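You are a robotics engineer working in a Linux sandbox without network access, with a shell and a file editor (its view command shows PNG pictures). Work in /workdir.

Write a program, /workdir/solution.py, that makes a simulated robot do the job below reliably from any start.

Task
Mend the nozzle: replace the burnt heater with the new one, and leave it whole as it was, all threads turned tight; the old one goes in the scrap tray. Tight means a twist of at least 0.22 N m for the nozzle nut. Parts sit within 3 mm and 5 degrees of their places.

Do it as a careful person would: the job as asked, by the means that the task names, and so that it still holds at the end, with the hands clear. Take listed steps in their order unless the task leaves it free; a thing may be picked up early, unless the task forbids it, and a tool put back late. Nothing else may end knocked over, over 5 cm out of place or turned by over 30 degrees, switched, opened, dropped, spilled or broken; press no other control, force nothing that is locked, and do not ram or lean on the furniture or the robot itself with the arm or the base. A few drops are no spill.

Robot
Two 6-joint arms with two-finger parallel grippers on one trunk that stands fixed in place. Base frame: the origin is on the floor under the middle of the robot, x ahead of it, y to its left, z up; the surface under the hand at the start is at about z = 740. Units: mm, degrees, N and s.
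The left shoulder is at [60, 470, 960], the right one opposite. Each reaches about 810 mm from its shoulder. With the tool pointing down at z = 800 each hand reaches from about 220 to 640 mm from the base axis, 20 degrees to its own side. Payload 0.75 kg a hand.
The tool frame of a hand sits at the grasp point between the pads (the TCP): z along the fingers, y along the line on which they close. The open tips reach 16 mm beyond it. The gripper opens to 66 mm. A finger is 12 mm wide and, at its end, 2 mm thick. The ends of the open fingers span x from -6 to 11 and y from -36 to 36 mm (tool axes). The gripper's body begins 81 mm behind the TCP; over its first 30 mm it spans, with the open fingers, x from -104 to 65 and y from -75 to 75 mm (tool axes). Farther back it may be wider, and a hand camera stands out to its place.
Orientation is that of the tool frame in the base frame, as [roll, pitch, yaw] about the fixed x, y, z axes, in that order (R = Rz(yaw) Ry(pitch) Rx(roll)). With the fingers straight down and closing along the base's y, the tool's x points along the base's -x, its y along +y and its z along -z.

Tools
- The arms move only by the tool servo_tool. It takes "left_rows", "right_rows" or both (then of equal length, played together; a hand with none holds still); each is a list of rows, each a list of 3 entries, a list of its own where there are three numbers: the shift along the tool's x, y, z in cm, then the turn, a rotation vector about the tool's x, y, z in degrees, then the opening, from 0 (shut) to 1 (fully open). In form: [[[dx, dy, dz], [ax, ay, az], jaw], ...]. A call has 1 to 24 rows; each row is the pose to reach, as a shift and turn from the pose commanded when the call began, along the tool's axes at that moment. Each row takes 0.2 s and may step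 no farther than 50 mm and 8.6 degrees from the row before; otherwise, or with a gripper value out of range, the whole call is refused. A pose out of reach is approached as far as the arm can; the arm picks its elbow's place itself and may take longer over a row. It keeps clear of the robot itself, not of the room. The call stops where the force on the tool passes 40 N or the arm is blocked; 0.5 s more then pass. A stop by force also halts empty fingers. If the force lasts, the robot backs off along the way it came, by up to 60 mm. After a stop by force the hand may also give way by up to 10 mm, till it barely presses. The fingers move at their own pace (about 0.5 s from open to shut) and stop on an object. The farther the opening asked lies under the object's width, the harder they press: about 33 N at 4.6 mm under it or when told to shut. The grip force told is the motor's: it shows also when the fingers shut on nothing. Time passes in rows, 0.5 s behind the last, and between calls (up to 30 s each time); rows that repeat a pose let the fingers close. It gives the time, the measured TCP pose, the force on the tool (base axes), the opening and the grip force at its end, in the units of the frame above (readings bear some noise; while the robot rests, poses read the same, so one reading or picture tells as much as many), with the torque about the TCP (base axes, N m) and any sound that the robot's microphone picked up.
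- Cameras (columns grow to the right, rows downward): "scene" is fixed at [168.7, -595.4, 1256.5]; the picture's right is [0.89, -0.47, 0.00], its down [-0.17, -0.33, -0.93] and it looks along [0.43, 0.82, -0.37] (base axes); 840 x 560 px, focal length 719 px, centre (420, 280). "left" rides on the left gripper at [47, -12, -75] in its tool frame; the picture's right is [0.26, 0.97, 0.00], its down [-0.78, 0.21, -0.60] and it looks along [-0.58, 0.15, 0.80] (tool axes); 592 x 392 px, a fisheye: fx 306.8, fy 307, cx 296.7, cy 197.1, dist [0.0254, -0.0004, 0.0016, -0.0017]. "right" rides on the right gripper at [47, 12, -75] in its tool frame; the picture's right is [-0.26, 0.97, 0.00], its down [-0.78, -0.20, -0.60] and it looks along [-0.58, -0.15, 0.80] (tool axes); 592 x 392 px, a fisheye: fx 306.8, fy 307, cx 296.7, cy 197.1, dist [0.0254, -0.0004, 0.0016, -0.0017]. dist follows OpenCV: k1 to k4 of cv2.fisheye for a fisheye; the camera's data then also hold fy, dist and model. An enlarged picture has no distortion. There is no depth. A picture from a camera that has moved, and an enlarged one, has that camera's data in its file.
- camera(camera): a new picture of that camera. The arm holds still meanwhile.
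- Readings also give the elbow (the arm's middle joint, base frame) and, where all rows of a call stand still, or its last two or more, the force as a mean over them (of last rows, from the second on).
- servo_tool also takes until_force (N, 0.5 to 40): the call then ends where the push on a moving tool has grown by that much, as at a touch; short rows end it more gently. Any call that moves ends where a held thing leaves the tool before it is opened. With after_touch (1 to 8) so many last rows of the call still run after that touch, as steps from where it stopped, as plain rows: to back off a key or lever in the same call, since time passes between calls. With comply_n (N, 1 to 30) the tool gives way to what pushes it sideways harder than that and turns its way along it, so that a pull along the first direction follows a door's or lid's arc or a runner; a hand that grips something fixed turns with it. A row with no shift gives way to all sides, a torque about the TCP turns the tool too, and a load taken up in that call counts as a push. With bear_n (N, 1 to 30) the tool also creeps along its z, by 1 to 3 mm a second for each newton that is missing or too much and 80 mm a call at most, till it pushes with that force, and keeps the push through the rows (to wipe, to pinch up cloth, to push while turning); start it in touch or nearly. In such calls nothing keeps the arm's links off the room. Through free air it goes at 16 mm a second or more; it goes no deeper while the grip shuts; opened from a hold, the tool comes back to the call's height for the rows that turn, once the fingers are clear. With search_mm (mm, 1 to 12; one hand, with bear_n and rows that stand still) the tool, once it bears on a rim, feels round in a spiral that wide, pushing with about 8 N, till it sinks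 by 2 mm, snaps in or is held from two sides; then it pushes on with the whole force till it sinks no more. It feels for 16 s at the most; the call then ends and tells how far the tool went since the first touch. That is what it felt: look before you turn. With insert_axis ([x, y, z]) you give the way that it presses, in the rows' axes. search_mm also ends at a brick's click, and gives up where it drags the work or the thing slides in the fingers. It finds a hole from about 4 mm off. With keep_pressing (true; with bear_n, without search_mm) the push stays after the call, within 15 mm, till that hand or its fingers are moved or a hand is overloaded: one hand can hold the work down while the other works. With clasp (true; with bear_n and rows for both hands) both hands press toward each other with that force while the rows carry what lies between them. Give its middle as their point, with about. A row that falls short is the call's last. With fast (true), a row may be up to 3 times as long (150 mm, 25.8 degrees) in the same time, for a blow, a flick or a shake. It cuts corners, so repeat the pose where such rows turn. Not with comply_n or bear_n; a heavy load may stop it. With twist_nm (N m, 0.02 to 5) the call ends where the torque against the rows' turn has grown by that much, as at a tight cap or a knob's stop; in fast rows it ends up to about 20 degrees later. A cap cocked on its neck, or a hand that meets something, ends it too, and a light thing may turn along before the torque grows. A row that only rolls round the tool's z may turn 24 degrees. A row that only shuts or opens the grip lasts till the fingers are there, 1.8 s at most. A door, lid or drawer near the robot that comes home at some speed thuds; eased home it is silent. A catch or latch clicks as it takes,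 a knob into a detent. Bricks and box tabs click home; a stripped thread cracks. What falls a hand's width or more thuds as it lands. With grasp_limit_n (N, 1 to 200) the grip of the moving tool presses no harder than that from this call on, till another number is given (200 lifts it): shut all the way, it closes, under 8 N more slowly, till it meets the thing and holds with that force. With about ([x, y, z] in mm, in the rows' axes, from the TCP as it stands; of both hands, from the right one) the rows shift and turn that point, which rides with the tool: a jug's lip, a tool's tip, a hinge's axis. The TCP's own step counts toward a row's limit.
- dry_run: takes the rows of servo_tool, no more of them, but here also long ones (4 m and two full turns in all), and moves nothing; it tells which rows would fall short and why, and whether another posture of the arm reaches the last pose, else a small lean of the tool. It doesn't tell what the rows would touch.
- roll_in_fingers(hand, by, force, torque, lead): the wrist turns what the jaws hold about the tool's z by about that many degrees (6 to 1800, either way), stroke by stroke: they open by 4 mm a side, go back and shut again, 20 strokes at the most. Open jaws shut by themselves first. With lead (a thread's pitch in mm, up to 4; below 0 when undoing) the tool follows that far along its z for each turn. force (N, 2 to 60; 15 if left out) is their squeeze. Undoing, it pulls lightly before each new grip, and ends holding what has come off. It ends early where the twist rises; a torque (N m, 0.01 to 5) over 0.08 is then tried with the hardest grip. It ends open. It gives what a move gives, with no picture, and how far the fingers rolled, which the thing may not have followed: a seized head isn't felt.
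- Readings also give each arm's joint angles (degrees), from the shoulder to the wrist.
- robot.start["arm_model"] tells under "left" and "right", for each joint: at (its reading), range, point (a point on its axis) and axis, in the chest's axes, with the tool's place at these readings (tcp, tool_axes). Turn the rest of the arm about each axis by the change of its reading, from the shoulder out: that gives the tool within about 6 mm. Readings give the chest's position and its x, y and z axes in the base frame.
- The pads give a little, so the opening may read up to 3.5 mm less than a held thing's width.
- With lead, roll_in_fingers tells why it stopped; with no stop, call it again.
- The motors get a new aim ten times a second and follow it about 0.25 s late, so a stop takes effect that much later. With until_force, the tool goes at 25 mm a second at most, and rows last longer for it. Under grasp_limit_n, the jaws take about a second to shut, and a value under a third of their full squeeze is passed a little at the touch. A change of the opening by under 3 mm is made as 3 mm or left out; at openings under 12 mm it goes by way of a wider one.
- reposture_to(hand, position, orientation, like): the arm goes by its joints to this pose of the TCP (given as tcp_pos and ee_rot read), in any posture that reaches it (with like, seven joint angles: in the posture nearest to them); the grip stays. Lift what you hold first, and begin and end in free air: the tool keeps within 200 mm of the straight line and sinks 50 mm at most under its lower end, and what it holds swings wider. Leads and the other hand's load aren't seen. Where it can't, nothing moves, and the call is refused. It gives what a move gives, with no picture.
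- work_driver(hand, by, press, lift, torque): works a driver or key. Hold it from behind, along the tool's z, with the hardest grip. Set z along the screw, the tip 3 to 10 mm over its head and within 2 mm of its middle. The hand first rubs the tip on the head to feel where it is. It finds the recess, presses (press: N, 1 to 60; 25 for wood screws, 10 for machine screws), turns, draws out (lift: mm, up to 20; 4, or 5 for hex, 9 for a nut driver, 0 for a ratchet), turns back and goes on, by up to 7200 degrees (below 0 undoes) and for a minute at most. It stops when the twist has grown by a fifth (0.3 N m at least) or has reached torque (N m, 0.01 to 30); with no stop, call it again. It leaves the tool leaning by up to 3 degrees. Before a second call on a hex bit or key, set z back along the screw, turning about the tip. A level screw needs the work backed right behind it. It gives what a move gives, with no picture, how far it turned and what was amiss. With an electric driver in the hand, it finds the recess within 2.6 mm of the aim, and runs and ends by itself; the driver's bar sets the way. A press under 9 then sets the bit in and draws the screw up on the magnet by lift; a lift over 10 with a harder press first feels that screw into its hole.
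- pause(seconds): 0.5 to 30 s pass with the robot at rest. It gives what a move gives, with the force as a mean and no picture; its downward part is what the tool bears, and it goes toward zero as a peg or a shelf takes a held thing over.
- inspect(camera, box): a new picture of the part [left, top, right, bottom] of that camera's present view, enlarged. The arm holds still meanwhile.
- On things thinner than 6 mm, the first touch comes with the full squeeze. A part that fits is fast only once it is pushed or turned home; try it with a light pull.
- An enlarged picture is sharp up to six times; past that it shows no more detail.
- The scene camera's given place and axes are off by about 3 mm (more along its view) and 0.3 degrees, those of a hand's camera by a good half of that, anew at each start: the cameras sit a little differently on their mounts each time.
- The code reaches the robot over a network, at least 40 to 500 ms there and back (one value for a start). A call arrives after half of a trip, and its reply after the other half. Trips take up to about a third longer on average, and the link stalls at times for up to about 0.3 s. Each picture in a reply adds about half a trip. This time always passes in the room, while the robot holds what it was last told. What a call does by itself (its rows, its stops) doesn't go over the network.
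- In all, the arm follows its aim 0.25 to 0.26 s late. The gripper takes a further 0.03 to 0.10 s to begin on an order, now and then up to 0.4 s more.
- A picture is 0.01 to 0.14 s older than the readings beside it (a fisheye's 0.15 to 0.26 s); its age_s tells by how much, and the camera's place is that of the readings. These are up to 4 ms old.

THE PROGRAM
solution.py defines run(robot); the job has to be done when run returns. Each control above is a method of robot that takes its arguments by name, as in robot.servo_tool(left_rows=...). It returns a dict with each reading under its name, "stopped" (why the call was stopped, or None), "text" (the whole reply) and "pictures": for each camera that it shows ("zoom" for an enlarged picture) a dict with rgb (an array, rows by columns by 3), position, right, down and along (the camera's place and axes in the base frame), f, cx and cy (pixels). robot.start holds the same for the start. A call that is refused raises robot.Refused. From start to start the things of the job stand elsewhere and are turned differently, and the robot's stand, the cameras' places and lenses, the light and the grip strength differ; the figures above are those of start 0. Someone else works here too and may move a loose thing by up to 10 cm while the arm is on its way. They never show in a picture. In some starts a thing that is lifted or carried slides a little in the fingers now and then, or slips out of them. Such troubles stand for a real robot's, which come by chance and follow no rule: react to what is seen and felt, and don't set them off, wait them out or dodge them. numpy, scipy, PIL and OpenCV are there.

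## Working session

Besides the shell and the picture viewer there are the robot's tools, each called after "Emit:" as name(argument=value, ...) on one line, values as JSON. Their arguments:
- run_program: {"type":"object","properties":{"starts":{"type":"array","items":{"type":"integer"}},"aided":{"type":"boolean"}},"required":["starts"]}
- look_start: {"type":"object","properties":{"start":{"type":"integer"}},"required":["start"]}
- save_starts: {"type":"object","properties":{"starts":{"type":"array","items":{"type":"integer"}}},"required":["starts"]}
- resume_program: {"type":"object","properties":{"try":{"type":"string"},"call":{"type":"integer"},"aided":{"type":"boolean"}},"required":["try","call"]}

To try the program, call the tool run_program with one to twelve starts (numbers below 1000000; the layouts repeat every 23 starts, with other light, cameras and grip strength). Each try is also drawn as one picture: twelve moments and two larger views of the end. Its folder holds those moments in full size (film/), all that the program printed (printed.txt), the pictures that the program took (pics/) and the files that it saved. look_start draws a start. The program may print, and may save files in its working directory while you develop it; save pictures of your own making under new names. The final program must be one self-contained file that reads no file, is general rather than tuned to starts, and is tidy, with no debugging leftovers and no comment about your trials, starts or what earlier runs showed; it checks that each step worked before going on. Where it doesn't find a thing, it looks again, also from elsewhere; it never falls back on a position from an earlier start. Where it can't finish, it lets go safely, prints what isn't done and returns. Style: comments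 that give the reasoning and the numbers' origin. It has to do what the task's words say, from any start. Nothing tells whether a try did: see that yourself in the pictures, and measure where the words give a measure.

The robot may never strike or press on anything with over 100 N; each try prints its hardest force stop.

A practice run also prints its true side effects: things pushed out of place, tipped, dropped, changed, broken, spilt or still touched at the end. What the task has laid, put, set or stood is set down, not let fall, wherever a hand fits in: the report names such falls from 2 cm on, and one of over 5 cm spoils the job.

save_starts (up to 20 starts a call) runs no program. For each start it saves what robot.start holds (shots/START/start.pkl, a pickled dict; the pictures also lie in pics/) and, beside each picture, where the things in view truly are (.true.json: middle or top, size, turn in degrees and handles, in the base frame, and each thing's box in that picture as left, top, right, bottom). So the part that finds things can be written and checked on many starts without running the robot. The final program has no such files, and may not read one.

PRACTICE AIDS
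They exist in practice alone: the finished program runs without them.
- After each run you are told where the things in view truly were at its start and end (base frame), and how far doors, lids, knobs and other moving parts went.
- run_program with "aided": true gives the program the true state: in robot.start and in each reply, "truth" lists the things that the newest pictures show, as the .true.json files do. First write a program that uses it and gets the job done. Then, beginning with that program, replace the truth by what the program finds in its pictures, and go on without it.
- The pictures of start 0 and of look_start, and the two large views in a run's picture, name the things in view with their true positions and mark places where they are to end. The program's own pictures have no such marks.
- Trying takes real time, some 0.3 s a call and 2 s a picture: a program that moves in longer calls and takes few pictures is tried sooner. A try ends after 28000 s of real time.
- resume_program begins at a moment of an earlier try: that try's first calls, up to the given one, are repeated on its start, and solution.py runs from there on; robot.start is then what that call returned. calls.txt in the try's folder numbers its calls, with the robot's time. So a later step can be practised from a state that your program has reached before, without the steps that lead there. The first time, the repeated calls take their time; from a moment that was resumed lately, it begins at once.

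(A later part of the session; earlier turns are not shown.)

```bash
cd /workdir && cat src/d_job.py src/e_steps.py dev/hooks.py
```

```text
# ---------------------------------------------------------------- the bench

FOUND = 0.33  # support from which a fit counts; right fits get 0.45 to 0.85
UPRIGHT = ((20, 20, 0.3), (0.05, 0.05, 10))  # leeway of a thing that stands on the table
GRIP_HEIGHT = {NUT: 21.0, COVER: 52.0, NEW_HEATER: 47.0, OLD_HEATER: 47.0}  # the tips reach 17 mm lower
SEAT = {OLD_HEATER: RING_TOP, NEW_HEATER: RING_TOP, COVER: RING_TOP, NUT: NUT_FREE}
APPROACH = 75.0  # from this far back along the fingers the camera sees all of a part
OVER_TIP = TIP_TOP + 14
CLEARANCE = 10.0


def standing(shape, point):
    return Body(shape, Pose([point[0], point[1], TABLE]))


def backed(tool, distance=APPROACH):
    return tool.shifted(-distance * tool.axis)


class Bench:
    """What is known of the things on the table, and the ways to look at them and move among them."""

    def __init__(self, robot):
        self.robot = robot
        self.arms = [Arm(robot, "left"), Arm(robot, "right")]
        self.base = None  # pose of the nozzle's plate
        self.stack = {COVER: RING_TOP, OLD_HEATER: RING_TOP, NUT: NUT_SEAT}
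        self.loose = {}

    @property
    def nozzle(self):
        hidden = (OLD_HEATER, NEW_HEATER) if COVER in self.stack else ()
        return Body(nozzle_shape({s: z for s, z in self.stack.items() if s not in hidden}), self.base)

    def on_post(self, shape, height):
        return Body(shape, Pose(self.base(height * Z)))

    def bodies(self, but=()):
        return ([self.nozzle] if self.base else []) + [b for s, b in self.loose.items() if s not in but]

    # Looking

    def scene(self):
        return View(self.robot.camera(camera="scene")["pictures"]["scene"])

    def find_nozzle(self, view):
        """The round stem is found first, whatever the plate's turn; then the plate."""
        whole = nozzle_shape({COVER: RING_TOP, NUT: NUT_SEAT})
        stems = sweep(view, [standing(Shape("stem", whole.solids[2:]), (500, 0))], 450, 5)
        guesses = [best for stem in stems for best in shortlist(
            view, [Body(whole, stem.pose).turned(turn(Z, a)) for a in range(-90, 90, 10)], grid(8, 4), 4, 1)]
        return best_fit(view, guesses, 3, UPRIGHT)

    def find_standing(self, view, shape, around, reach):
        view = view.masked([hull for body in self.bodies([shape, TRAY]) for hull in body.hulls()])
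        turns, spacing = ([0], 5) if shape.round else (range(-90, 90, 15), 12)
        guesses = sweep(view, [standing(shape, around).turned(turn(Z, a)) for a in turns], reach, spacing)
        return best_fit(view, guesses, 0.6 * spacing, UPRIGHT)

    def sight(self, arm, body, slack, leeway=(20.0, 12.0), variants=()):
        """Fit a body that is within `slack` mm of its supposed place, in an enlarged picture by the hand."""
        view = arm.view(body.points(), slack + 6)
        away = np.linalg.norm(body.middle - view.pose.p)
        nearer = [b for b in self.loose.values()
                  if b.shape not in (body.shape, TRAY) and np.linalg.norm(b.middle - view.pose.p) < away]
        if arm.held:
            nearer.append(arm.load())
        view = view.masked([hull for b in nearer for hull in b.hulls(1.5)])
        spacing = np.clip(slack / 6, 1.5, 4)
        return best_fit(view, sweep(view, [body, *variants], slack, spacing, 2), spacing, leeway)

    def calibrate(self, arm, close=False):
        """Look at the nozzle and put any difference down to the arm's readings.

        close: the hand has moved little since the last look, so only its position is corrected.
        """
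        nozzle = self.nozzle
        tries = [(5, (3.0, 0.05))] if close else [(16, (20.0, 2.0))] if arm.calibrated else []
        for slack, leeway in tries + [(55, (20.0, 8.0))]:
            variants = [nozzle.shifted(z * Z).turned(turn(Z, a)) for z in (-14, 0, 14) for a in (-4, 0, 4) if slack > 20]
            seen, support = self.sight(arm, nozzle, slack, leeway, variants)
            if support > FOUND and slack > 20:  # a first rough fit is followed by a sharper picture
                arm.correct(nozzle.pose @ seen.pose.inverse())
                seen, support = self.sight(arm, nozzle, 6)
            if support > FOUND:
                arm.correct(nozzle.pose @ seen.pose.inverse())
                return
        raise Trouble("the hand's camera does not show the nozzle as it should be")

    def measure_load(self, arm):
        """See how the part sits in the fingers: it may have slid along the pads or swung between them."""
        self.check_grip(arm)
        load, tool = arm.load(), arm.pose
        view = arm.view(load.points(), 10)
        swung = [Body(load.shape, load.pose.turned(turn(tool.R @ Y, a), tool.p)) for a in range(-12, 13, 4)]
        guesses = [load] + shortlist(view, swung, grid(12, 1.5, tool.R @ X, tool.axis), 1.5, 2)
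        seen, support = best_fit(view, guesses, 1.5, (5.0, 5.0))
        if support < FOUND:
            raise Trouble(f"the {load.shape.name} does not show in the fingers as it should")
        arm.held = Body(load.shape, arm.pose.inverse() @ seen.pose)

    def check_grip(self, arm):
        """The pads give, so the opening reads about 1 mm under the part's width."""
        if abs(arm.opening - (2 * arm.held.shape.radius - 1)) > 3:
            raise Trouble(f"the fingers are {arm.opening:.0f} mm apart and don't hold the {arm.held.shape.name}")

    def spots(self, arm, shape):
        """Bare places on the table between the nozzle and an arm, nearest first."""
        heading = arm.heading(self.base.p)
        middle = self.base.p + turn(Z, heading) @ [-150, 0, 0]
        self.travel(arm, Pose(middle + turn(Z, heading) @ [-60, 0, 300], hand_turn(heading, -10)))
        view = arm.view()
        places = middle + grid(180, 20)
        room = np.min([body.distance(places + 5 * Z) for body in self.bodies([shape])], axis=0)
        places = sorted(places[room > 70], key=lambda p: np.linalg.norm(p - middle))
        return [p for p in places if view.is_bare(p, 42)]

    # Moving

    def clearance(self, arm, tool, held=None, but=()):
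        """How near the hand at this pose, with its load, comes to the table and the known things."""
        points = [tool(HAND_HULL)] + [tool(hull) for hull in finger_hulls(FULL_OPENING)]
        if held:
            points.append(tool(held.points()))
        points = np.concatenate(points)
        return min([points[:, 2].min() - TABLE] + [body.distance(points).min() for body in self.bodies(but)])

    def travel(self, arm, goal, within=None):
        """Go up, across by the joints and down, as high as the things on the way ask for."""
        start = arm.pose
        if row_count(start, goal, 30) > 3:
            room = min(25, self.clearance(arm, start, arm.held) - 3, self.clearance(arm, goal, arm.held) - 3)
            floor = min(max(start.p[2], goal.p[2]), TABLE + 250)
            for height in floor + np.arange(0, 260, 30):
                up, over = (p.shifted(max(0, height - p.p[2]) * Z) for p in (start, goal))
                first, last = arm.aim(up), arm.aim(over)
                count = max(row_count(up, over, 30), int(np.abs(last - first).max() / 4))
                aims = [first + share * (last - first) for share in eased(count)]
                if all(self.clearance(arm, arm.as_true(arm.pose_at(q)), arm.held) > room for q in aims):
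                    break
            else:
                raise Trouble("there is no free way for the hand")
            legs = [[arm.aim(a.towards(b, share)) for share in eased(row_count(a, b, 30))] if b.p[2] != a.p[2] else []
                    for a, b in ((start, up), (over, goal))]
            arm.follow(legs[0] + aims + legs[1])
            if within is None:
                return
        arm.move(goal, within=within)

    def rest(self, arm):
        """Draw the hand back and up, clear of the work and of the other arm."""
        heading = -40 * np.sign(arm.shoulder[1])
        self.travel(arm, Pose(arm.shoulder + turn(Z, heading) @ [300, 0, 90], hand_turn(heading, 0)))


# ---------------------------------------------------------------- the job

POST_TILT = 15  # lean of the hand at the post: enough for reach, little enough to see the base
STROKE = 150.0  # the wrist rolls between minus and plus this


def tool_for(body, held, heading):
    """The tool pose that puts a held part at an upright body's place, with the hand's lean toward a heading."""
    level = swing(held.pose.axis, body.pose.axis)
    level = turn(body.pose.axis, heading - bearing(level @ Y) + 90) @ level
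    return Pose(body.pose.p - level @ held.pose.p, level)


def gripped(shape, tilt):
    """A part in the tool frame, as a hand that leans by `tilt` takes it."""
    return Body(shape, Pose(GRIP_HEIGHT[shape] * Z, hand_turn(0, tilt)).inverse())


class Job(Bench):
    def survey(self):
        view = self.scene()
        nozzle, support = self.find_nozzle(view)
        if support < 0.48:
            raise Trouble("the nozzle was not found")
        self.base = Pose([*nozzle.pose.p[:2], TABLE], turn(Z, bearing(nozzle.pose.R @ X)))
        for shape in (TRAY, NEW_HEATER):
            body, support = self.find_standing(view, shape, (500, 0), 560)
            if support > FOUND:
                self.loose[shape] = body
        self.arms.sort(key=lambda arm: np.linalg.norm(arm.shoulder - self.base.p))
        self.rest(self.arms[1])
        self.view_nozzle(self.arms[0])

    def view_nozzle(self, arm):
        heading = arm.heading(self.base.p)
        spot = self.base.p + turn(Z, heading) @ [-75, 0, 215]
        while not arm.reaches(Pose(spot, hand_turn(heading, POST_TILT))):
            spot -= turn(Z, heading) @ X * 20
        self.travel(arm, Pose(spot, hand_turn(heading, POST_TILT)))
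        self.calibrate(arm)

    def heading_for(self, arm, body, held, rise):
        """A direction from which the hand can hold a part at this place, come, go and lift it by `rise`."""
        for swerve in (0, 15, -15, 30, -30, 50, -50):
            heading = arm.heading(body.pose.p) + swerve
            tool = tool_for(body, held, heading)
            poses = (tool, tool.shifted(rise * Z), backed(tool))
            if all(arm.reaches(pose) and self.hand_room(pose, body) for pose in poses):
                return heading
        return None

    def hand_room(self, tool, body):
        fingers = np.concatenate([tool(hull) for hull in finger_hulls(FULL_OPENING)])
        hand = tool(HAND_HULL)
        if hand[:, 2].min() < TABLE + CLEARANCE:
            return False
        for other in self.bodies([body.shape]):
            own = other.distance(body.middle[None])[0] < 5
            if other.distance(hand if own else np.r_[hand, fingers]).min() < CLEARANCE:
                return False
        return True

    def take(self, arm, body, tilt, heading):
        shape, grip = body.shape, gripped(body.shape, tilt)
        arm.jaw = 1.0
        self.travel(arm, backed(tool_for(body, grip, heading)))
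        if shape in self.stack:
            self.calibrate(arm)
        else:
            seen, support = self.sight(arm, body, 30, (20.0, 1.0))
            if support < FOUND:
                raise Trouble(f"the {shape.name} is not where it was")
            body = seen
        arm.move(tool_for(body, grip, heading), pace=18, within=1.0)
        arm.held = Body(shape, arm.pose.inverse() @ body.pose)
        arm.set_jaw(0)
        self.check_grip(arm)
        rise = OVER_TIP - self.stack[shape] if shape in self.stack else 30
        arm.move(arm.pose.shifted(rise * Z), pace=14, touching=True)
        self.stack.pop(shape, None)
        self.loose.pop(shape, None)
        self.measure_load(arm)

    def let_go(self, arm):
        """Open without a jerk and back off along the fingers; returns the part where it was left."""
        arm.relax()
        left = arm.load()
        arm.set_jaw(FULL_OPENING)
        arm.held = None
        arm.move(backed(arm.pose), pace=18)
        return left

    def stand(self, arm, place, heading):
        """Set the held part down by touch."""
        self.travel(arm, tool_for(place.shifted(30 * Z), arm.held, heading))
        self.measure_load(arm)
        tool = tool_for(place, arm.held, heading)
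        arm.move(tool.shifted(12 * Z), pace=12)
        for depth in (7, 14, 21):
            if arm.press(tool, depth, pace=6) > 3.5 - depth:
                break
        else:
            raise Trouble(f"the {place.shape.name} did not meet the table")
        left = self.let_go(arm)
        seen, support = self.sight(arm, left, 10, (20.0, 1.0))
        if support < FOUND:
            raise Trouble(f"the {place.shape.name} does not stand where it was put")
        self.loose[place.shape] = standing(place.shape, seen.pose.p)

    def thread_on(self, arm, heading):
        """Lower the held part over the post."""
        shape = arm.held.shape

        def at(height):
            return tool_for(self.on_post(shape, height), arm.held, heading)

        self.travel(arm, at(OVER_TIP + 10).shifted(turn(Z, heading) @ [-50, 0, 0]))
        self.measure_load(arm)
        self.calibrate(arm)
        arm.move(at(OVER_TIP - 6), pace=15, within=0.8)
        self.calibrate(arm, close=True)
        narrow = {NEW_HEATER: THREAD_TOP, COVER: RING_TOP + NEW_HEATER.height, NUT: COLLAR_TOP}[shape]
        arm.move(at(narrow + 5), pace=10, within=0.6)
        self.measure_load(arm)
        self.calibrate(arm, close=True)
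        arm.move(at(narrow + 3), pace=6, within=0.35)
        for height in (narrow - 8, narrow - 22, SEAT[shape] + 12):
            if height > SEAT[shape] + 5:
                short = arm.press(at(height), 0)
                note("down", height, short)
        short = arm.press(at(SEAT[shape]), 7, pace=6)
        note("seat", short)
        left = self.let_go(arm)
        self.stack[shape] = SEAT[shape]
        self.calibrate(arm)
        seen, support = self.sight(arm, self.on_post(shape, SEAT[shape]), 4, (5.0, 1.0))
        note("sits", seen.pose.p - self.base.p, support)

    def bring(self, shape, places):
        """Move a part to the first of some places that works; places is None for the post."""
        body = self.on_post(shape, self.stack[shape]) if shape in self.stack else self.loose[shape]
        rise = OVER_TIP - self.stack[shape] if shape in self.stack else 30
        arm = self.arms[0]
        goals = [self.on_post(shape, SEAT[shape])] if places is None else [Body(shape, Pose(p)) for p in places]
        for tilt in (POST_TILT, 25, 35, 45, 55):
            grip = gripped(shape, tilt)
            pick = self.heading_for(arm, body, grip, rise)
            if pick is None:
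                continue
            for goal in goals[:12]:
                put = self.heading_for(arm, goal, grip, OVER_TIP - SEAT[shape] if places is None else 30)
                if put is not None:
                    note("bring", shape.name, "tilt", tilt, "to", goal.pose.p)
                    self.take(arm, body, tilt, pick)
                    if places is None:
                        self.thread_on(arm, put)
                    else:
                        self.stand(arm, goal, put)
                    return
        raise Trouble(f"the {shape.name} is out of reach")

    def at_nut(self):
        """Set the open fingers round the nut, upright and on its axis."""
        arm = self.arms[0]
        tool = tool_for(self.on_post(NUT, self.stack[NUT]), gripped(NUT, 0), arm.heading(self.base.p))
        arm.jaw = 1.0
        self.travel(arm, tool.shifted(45 * Z))
        self.calibrate(arm)
        arm.move(tool.shifted(5 * Z), pace=12, within=0.8)
        self.calibrate(arm, close=True)
        arm.move(tool, pace=6, within=0.4)
        return arm

    def wind_to(self, arm, angle):
        arm.set_jaw(2 * NUT.radius + 14)
        arm.roll(angle - arm.joints(arm.command)[5])

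    def unscrew(self):
        arm = self.at_nut()
        lead = PITCH * 2 * STROKE / 360
        for stroke in range(9):
            self.wind_to(arm, STROKE)
            arm.set_jaw(0)
            arm.roll(-2 * STROKE, -lead)
            note("stroke", stroke, arm.pose.p - self.base.p, arm.opening, arm.twist)
            if (stroke + 1) * lead > PITCH * THREAD_TURNS:
                here = arm.pose
                arm.move(here.shifted(6 * Z), pace=5, touching=True)
                rise = arm.pose.p[2] - here.p[2]
                note("pull", rise)
                arm.press(here, 2, pace=5)
                arm.relax()
                if rise > 3.5:
                    break
        else:
            raise Trouble("the nut did not come free")
        self.stack[NUT] = NUT_FREE
        self.wind_to(arm, 0)
        arm.move(arm.pose.shifted(45 * Z))

    def screw(self):
        arm = self.at_nut()
        lead = PITCH * 2 * STROKE / 360
        for stroke in range(9):
            self.wind_to(arm, -STROKE)
            arm.set_jaw(0, grasp_limit_n=8)
            stopped = arm.roll(2 * STROKE, lead, pace=13, twist_nm=0.1)
            note("stroke", stroke, arm.pose.p - self.base.p, arm.opening, arm.twist, arm.joints(arm.reading)[5], stopped)
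            if stopped:
                break
            self.wind_to(arm, 0)
            seen, support = self.sight(arm, self.on_post(NUT, self.stack[NUT]), 4, (5.0, 1.0))
            note("sits", seen.pose.p - self.base.p, support)
        self.wind_to(arm, -20)
        arm.set_jaw(0, grasp_limit_n=200)
        for step in range(30):
            arm.roll(2.5)
            note("tighten", arm.twist, arm.joints(arm.reading)[5], arm.joints(arm.command)[5])
            if abs(arm.twist) > 0.36:
                break
        arm.relax()
        self.stack[NUT] = NUT_SEAT
        self.wind_to(arm, 0)
        arm.move(arm.pose.shifted(45 * Z))
        self.calibrate(arm)
        seen, support = self.sight(arm, self.on_post(NUT, self.stack[NUT]), 4, (5.0, 1.0))
        note("sits", seen.pose.p - self.base.p, support)

    def tray_places(self):
        tray = self.loose[TRAY].pose
        places = [tray([x, y, 4]) for x in (0, -12, 12, -24, 24) for y in (0, -20, 20, -40, 40)]
        return sorted(places, key=lambda p: np.linalg.norm(p - self.arms[0].shoulder))

    def work(self):
        self.survey()
        self.unscrew()
        for shape in (NUT, COVER):
            self.bring(shape, self.spots(self.arms[0], shape))
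        self.bring(OLD_HEATER, self.tray_places())
        for shape in (NEW_HEATER, COVER, NUT):
            self.bring(shape, None)
        self.screw()
        self.rest(self.arms[0])


def run(robot):
    try:
        Job(robot).work()
    except Trouble as trouble:
        print("Not done:", trouble)


# ---- development hooks
import sys, pickle
from PIL import Image
np.set_printoptions(precision=2, suppress=True, linewidth=200)
_LOG = open('log.txt', 'w'); _S = dict(n=0, t=0.0, calls=0)
def _fmt(a): return ' '.join(f'{x:.2f}' if isinstance(x, (float, np.floating)) else str(x) for x in a)
def log(*a): _LOG.write(f"[{_S['t']:.0f}s #{_S['calls']}] " + _fmt(a) + '\n'); _LOG.flush()
def note(*a): log('NOTE', *a)
_best_fit = best_fit
def best_fit(view, guesses, slack, leeway):
    body, support = _best_fit(view, guesses, slack, leeway)
    _S['n'] += 1; who = sys._getframe(1).f_code.co_name + '<' + sys._getframe(2).f_code.co_name
    im = draw(view, [body]); cv2.putText(im, f"{_S['n']} {who} {support:.2f}", (4, 18), 0, .6, (255, 255, 0), 2)
    Image.fromarray(im).save(f"f{_S['n']:03d}.jpg", quality=88)
    if body is not None: log(f"fit f{_S['n']:03d}", who, body.shape.name, float(support), body.pose.p, 'axis', np.degrees(body.pose.axis[:2]))
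    else: log(f"fit f{_S['n']:03d}", who, None)
    return body, support
_correct = Arm.correct
def correct(self, motion):
    a = self.pose; _correct(self, motion); w = turn(Z, -self.heading(a.p))
    log('  corrected by', w @ (self.pose.p - a.p), w @ rotvec(motion.R), 'error', self.error.p, rotvec(self.error.R))
Arm.correct = correct
_follow = Arm.follow
def follow(self, aims, touching=False):
    _follow(self, aims, touching); g = self.pose_at(aims[-1]); w = turn(Z, -self.heading(g.p))
    log('  follow', sys._getframe(2).f_code.co_name, len(aims), 'T' if touching else '-', 'at', self.pose.p, 'miss', w @ (g.p - self.reading.p), 'q', aims[-1] - self.joints(self.reading), 'lag', self.joints(self.command) - self.joints(self.reading))
Arm.follow = follow
_ml = Bench.measure_load
def measure_load(self, arm):
    a = arm.held; _ml(self, arm); h = arm.held
    log('  held', h.pose(GRIP_HEIGHT[h.shape] * Z), 'axis', np.degrees(np.arcsin(h.pose.axis[:2])), 'was', a.pose(GRIP_HEIGHT[h.shape] * Z), np.degrees(np.arcsin(a.pose.axis[:2])), 'opening', arm.opening)
Bench.measure_load = measure_load
class _Spy:
    def __init__(s, robot): s._r = robot
    def __getattr__(s, k):
        f = getattr(s._r, k)
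        if k in ('start', 'Refused'): return f
        def g(**kw):
            r = f(**kw); _S['calls'] += 1; _S['t'] = r.get('clock', _S['t'])
            if r.get('stopped'): log('STOPPED', r['text'])
            elif any(w in r.get('text', '') for w in ('sound', 'heard', 'thud', 'click', 'crack', 'short')): log('TEXT', r['text'])
            return r
        return g
_run = run
def run(robot):
    _run(_Spy(robot)); log('END')
```

```bash
cd /workdir && cat dev/e7.py dev/e8.py dev/dbg.py dev/mont.py; ls runs; ls runs/008* | head -50; cat /tmp/a.py
```

```text
np.set_printoptions(precision=2, suppress=True, linewidth=200)
def follow2(self, aims, trim):
    at = self.joints(self.reading)
    lag, commands = self.joints(self.command.shifted(-self.trim)) - at, []
    self.trim = trim.copy()
    for aim in aims:
        moving = np.abs(aim - at) > STILL
        lag = np.where(moving, LAG[(aim > at).astype(int), range(6)], lag)
        if not commands: commands.append(at + lag)
        at = np.where(moving, aim, at)
        commands.append(at + lag)
    self.send([self.pose_at(j).shifted(trim) for j in commands + commands[-1:]])
def line(arm, a, b, shares): return [arm.aim(a.towards(b, s)) for s in shares]
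def run(robot):
    job = Job(robot); out = open('log.txt', 'w')
    view = job.scene(); nozzle, _ = job.find_nozzle(view); base = nozzle.pose.p
    arm = min(job.arms, key=lambda a: np.linalg.norm(a.shoulder - base)); arm.trim = np.zeros(3)
    h = arm.heading(base); w = turn(Z, h)
    home = Pose(base + w @ [0, 0, 195], hand_turn(h, 15))
    follow2(arm, line(arm, arm.pose, home, eased(16)), np.zeros(3))
    rng = np.random.default_rng(1)
    for name in 'ABCDEF':
        res = []
        for k in range(6):
            goal = home.shifted(rng.uniform(-2, 2, 3)); trim = np.zeros(3); row = []
            follow2(arm, line(arm, arm.pose, goal.shifted(22 * Z + rng.uniform(-2, 2, 3)), eased(4)), trim)
            for it in range(4):
                a = arm.pose
                if it == 0: aims = line(arm, a, goal, eased(5) if name == 'A' else np.arange(1, 7) / 6)
                elif name == 'A': aims = line(arm, a, goal, [1])
                else:
                    off = dict(B=[0, 0, 6], C=[0, 1.5, 6], D=[-1.5, 1.5, 6], E=[1.5, 1.5, 6], F=[0, 0, 9])[name]
                    up = goal.shifted(w @ off); aims = line(arm, a, up, [1, 1]) + line(arm, up, goal, [.5, 1] if name != 'F' else [1/3, 2/3, 1])
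                follow2(arm, aims, trim)
                miss = goal.p - arm.pose.p; row.append(np.r_[w.T @ miss, w.T @ rotvec(goal.R @ arm.pose.R.T)]); trim = trim + 0.6 * miss
            res.append(row); print(name, k, *[r[:3] for r in row], row[-1][3:], file=out)
        res = np.array(res); print(name, 'rms by iteration', *np.sqrt((res ** 2).mean(0))[:, :3], 'mean0', res[:, 0].mean(0), file=out); out.flush()


def _run(robot):
    job = Job(robot); job.survey(); arm = job.at_nut()
    def tell(tag):
        r = robot.servo_tool(**{arm.side + '_rows': [[[0, 0, 0], [0, 0, 0], arm.jaw]] * 2}); t = arm.twist; arm.note(r)
        note(tag, 'twist', t, arm.twist, 'q', arm.joints(arm.reading)[5], 'cmd', arm.joints(arm.command)[5], 'op', arm.opening, r[arm.side + '_gripper_force'], arm.pose.p - job.base.p, r[arm.side + '_ft_force'])
    def truth():
        r = robot.camera(camera=arm.side); note([(t['name'], t.get('centre'), t.get('yaw')) for t in r['truth']['things'] if 'nut' in t['name']] if isinstance(r['truth'], dict) else [(t['name'], t.get('centre'), t.get('yaw')) for t in r['truth'] if 'nut' in t['name']])
    def loosen(n):
        arm.set_jaw(0, grasp_limit_n=200); tell('grip')
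        for k in range(n): arm.roll(-1.5); tell('loosen')
        truth()
    job.wind_to(arm, 150); loosen(14)
    arm.roll(-279, -1.2); truth()
    for force in (8, 8, 12):
        job.wind_to(arm, -150); arm.set_jaw(0, grasp_limit_n=force); tell('light')
        for k in range(4): arm.roll(50, 0.2); tell('run')
        truth()
    job.wind_to(arm, -60); arm.set_jaw(0, grasp_limit_n=200); tell('grip')
    for k in range(40):
        arm.roll(2); tell('tighten')
        if k % 8 == 7: truth()
    job.wind_to(arm, 60); loosen(20)
    job.wind_to(arm, 0); arm.move(arm.pose.shifted(50 * Z))
def draw(v,bodies,scale=1):
    im=v.rgb.copy(); im[v.blind>0]=(im[v.blind>0]*0.7+np.array([0,0,70])).astype(np.uint8)
    im=cv2.resize(im,None,fx=scale,fy=scale,interpolation=cv2.INTER_CUBIC)
    for k,b in enumerate(bodies):
        if b is None: continue
        P,T,W=b.shape.outline(b.pose.inverse()(v.pose.p),max(1.5,7/scale/v.scale(b.middle))); U=v.project(b.pose(P))
        for u in U[v.shows(U)]:
            cv2.circle(im,tuple(int(x) for x in ((u+.5)*scale-.5)*16),13,[(0,255,0),(255,0,255),(0,255,255),(255,255,0)][k%4],-1,cv2.LINE_AA,4)
    return im
def loadpic(path):
    import json
    from PIL import Image
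    c=json.load(open(path+'.json')); c['rgb']=np.array(Image.open(path+'.png').convert('RGB')); return c
import sys
from PIL import Image
def mont(files,out='/tmp/m.png',cols=2,w=None):
    ims=[Image.open(f).convert('RGB') if isinstance(f,str) else Image.fromarray(f) for f in files]
    if w: ims=[i.resize((w,int(i.height*w/i.width)),Image.LANCZOS) for i in ims]
    cw=max(i.width for i in ims); 
    rows=[ims[k:k+cols] for k in range(0,len(ims),cols)]
    hs=[max(i.height for i in r) for r in rows]
    W=Image.new('RGB',(cw*min(cols,len(ims)),sum(hs))); y=0
    for r,h in zip(rows,hs):
        for k,i in enumerate(r): W.paste(i,(k*cw,y))
        y+=h
    W.save(out)
if __name__=='__main__':
    cols=int(sys.argv[1]); w=int(sys.argv[2]) or None
    mont(sys.argv[3:],cols=cols,w=w)
002_start0
003_start0
004_start0
005_start0
006_start0
007_start0
007_start5
007_start7
008_start0
009_start0
010_start0
010_start5
011_start0
011_start10
calls.txt
f001.jpg
f002.jpg
f003.jpg
f004.jpg
f005.jpg
f006.jpg
f007.jpg
f008.jpg
f009.jpg
f010.jpg
f011.jpg
f012.jpg
f013.jpg
f014.jpg
f015.jpg
f016.jpg
f017.jpg
f018.jpg
f019.jpg
f020.jpg
f021.jpg
f022.jpg
f023.jpg
f024.jpg
f025.jpg
f026.jpg
f027.jpg
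f028.jpg
f029.jpg
f030.jpg
f031.jpg
f032.jpg
f033.jpg
f034.jpg
f035.jpg
f036.jpg
f037.jpg
f038.jpg
f039.jpg
f040.jpg
f041.jpg
f042.jpg
f043.jpg
f044.jpg
f045.jpg
f046.jpg
f047.jpg
f048.jpg
f049.jpg
for f in ('src/a_geometry.py','src/b_vision.py','dev/dbg.py'): exec(open(f).read())
import sys,pickle,json,time; sys.path.insert(0,'dev'); from mont import mont
np.set_printoptions(precision=1,suppress=True)
W=nozzle_shape({COVER:RING_TOP,NUT:NUT_SEAT}); STEM=Shape('stem',W.solids[2:])
FLAT=((20,20,.3),(.05,.05,10))
for s in map(int,sys.argv[1:]):
    st=pickle.load(open(f'shots/{s}/start.pkl','rb')); v=View(st['pictures']['scene'])
    th={t['name']:t for c in ('scene','left','right') for t in json.load(open(f'shots/{s}/pics/000_{c}.true.json'))['things']}
    t0=time.time(); mid=Pose([500,0,TABLE])
    c=sweep(v,[Body(STEM,mid)],450,5)
    c=[b for p in c for b in shortlist(v,[Body(W,p.pose).turned(turn(Z,a)) for a in range(-90,90,10)],grid(8,4),4,1)]
    fits=[best_fit(v,[p],3,FLAT) for p in c]; b,sc=max(fits,key=lambda x:x[1]); t1=time.time()
    out=f"{s} noz {b.pose.p[:2]-th['cover tube']['centre'][:2]} yaw {rotvec(b.pose.R)[2]:.1f} {np.array([int(f[1]*100) for f in fits])} {t1-t0:.1f}s"
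    v=v.masked(b.hulls())
    c=sweep(v,[Body(NEW_HEATER,mid)],450,5)
    fits=[best_fit(v,[p],3,((20,20,.3),.05)) for p in c]; h,sc=max(fits,key=lambda x:x[1]); t2=time.time()
    out+=f" | heat {h.pose.p[:2]-th['new heater']['centre'][:2]} {np.array([int(f[1]*100) for f in fits])} {t2-t1:.1f}s"
    c=sweep(v,[Body(TRAY,mid).turned(turn(Z,a)) for a in range(-90,90,15)],560,12)
    fits=[best_fit(v,[p],7,FLAT) for p in c]; h,sc=max(fits,key=lambda x:x[1]); t3=time.time()
    out+=f" | tray {h.pose.p[:2]-th['cover tube']['centre'][:2]-[70,-240]} {rotvec(h.pose.R)[2]:.1f} {np.array([int(f[1]*100) for f in fits])} {t3-t2:.1f}s"
    print(out,flush=True)
```

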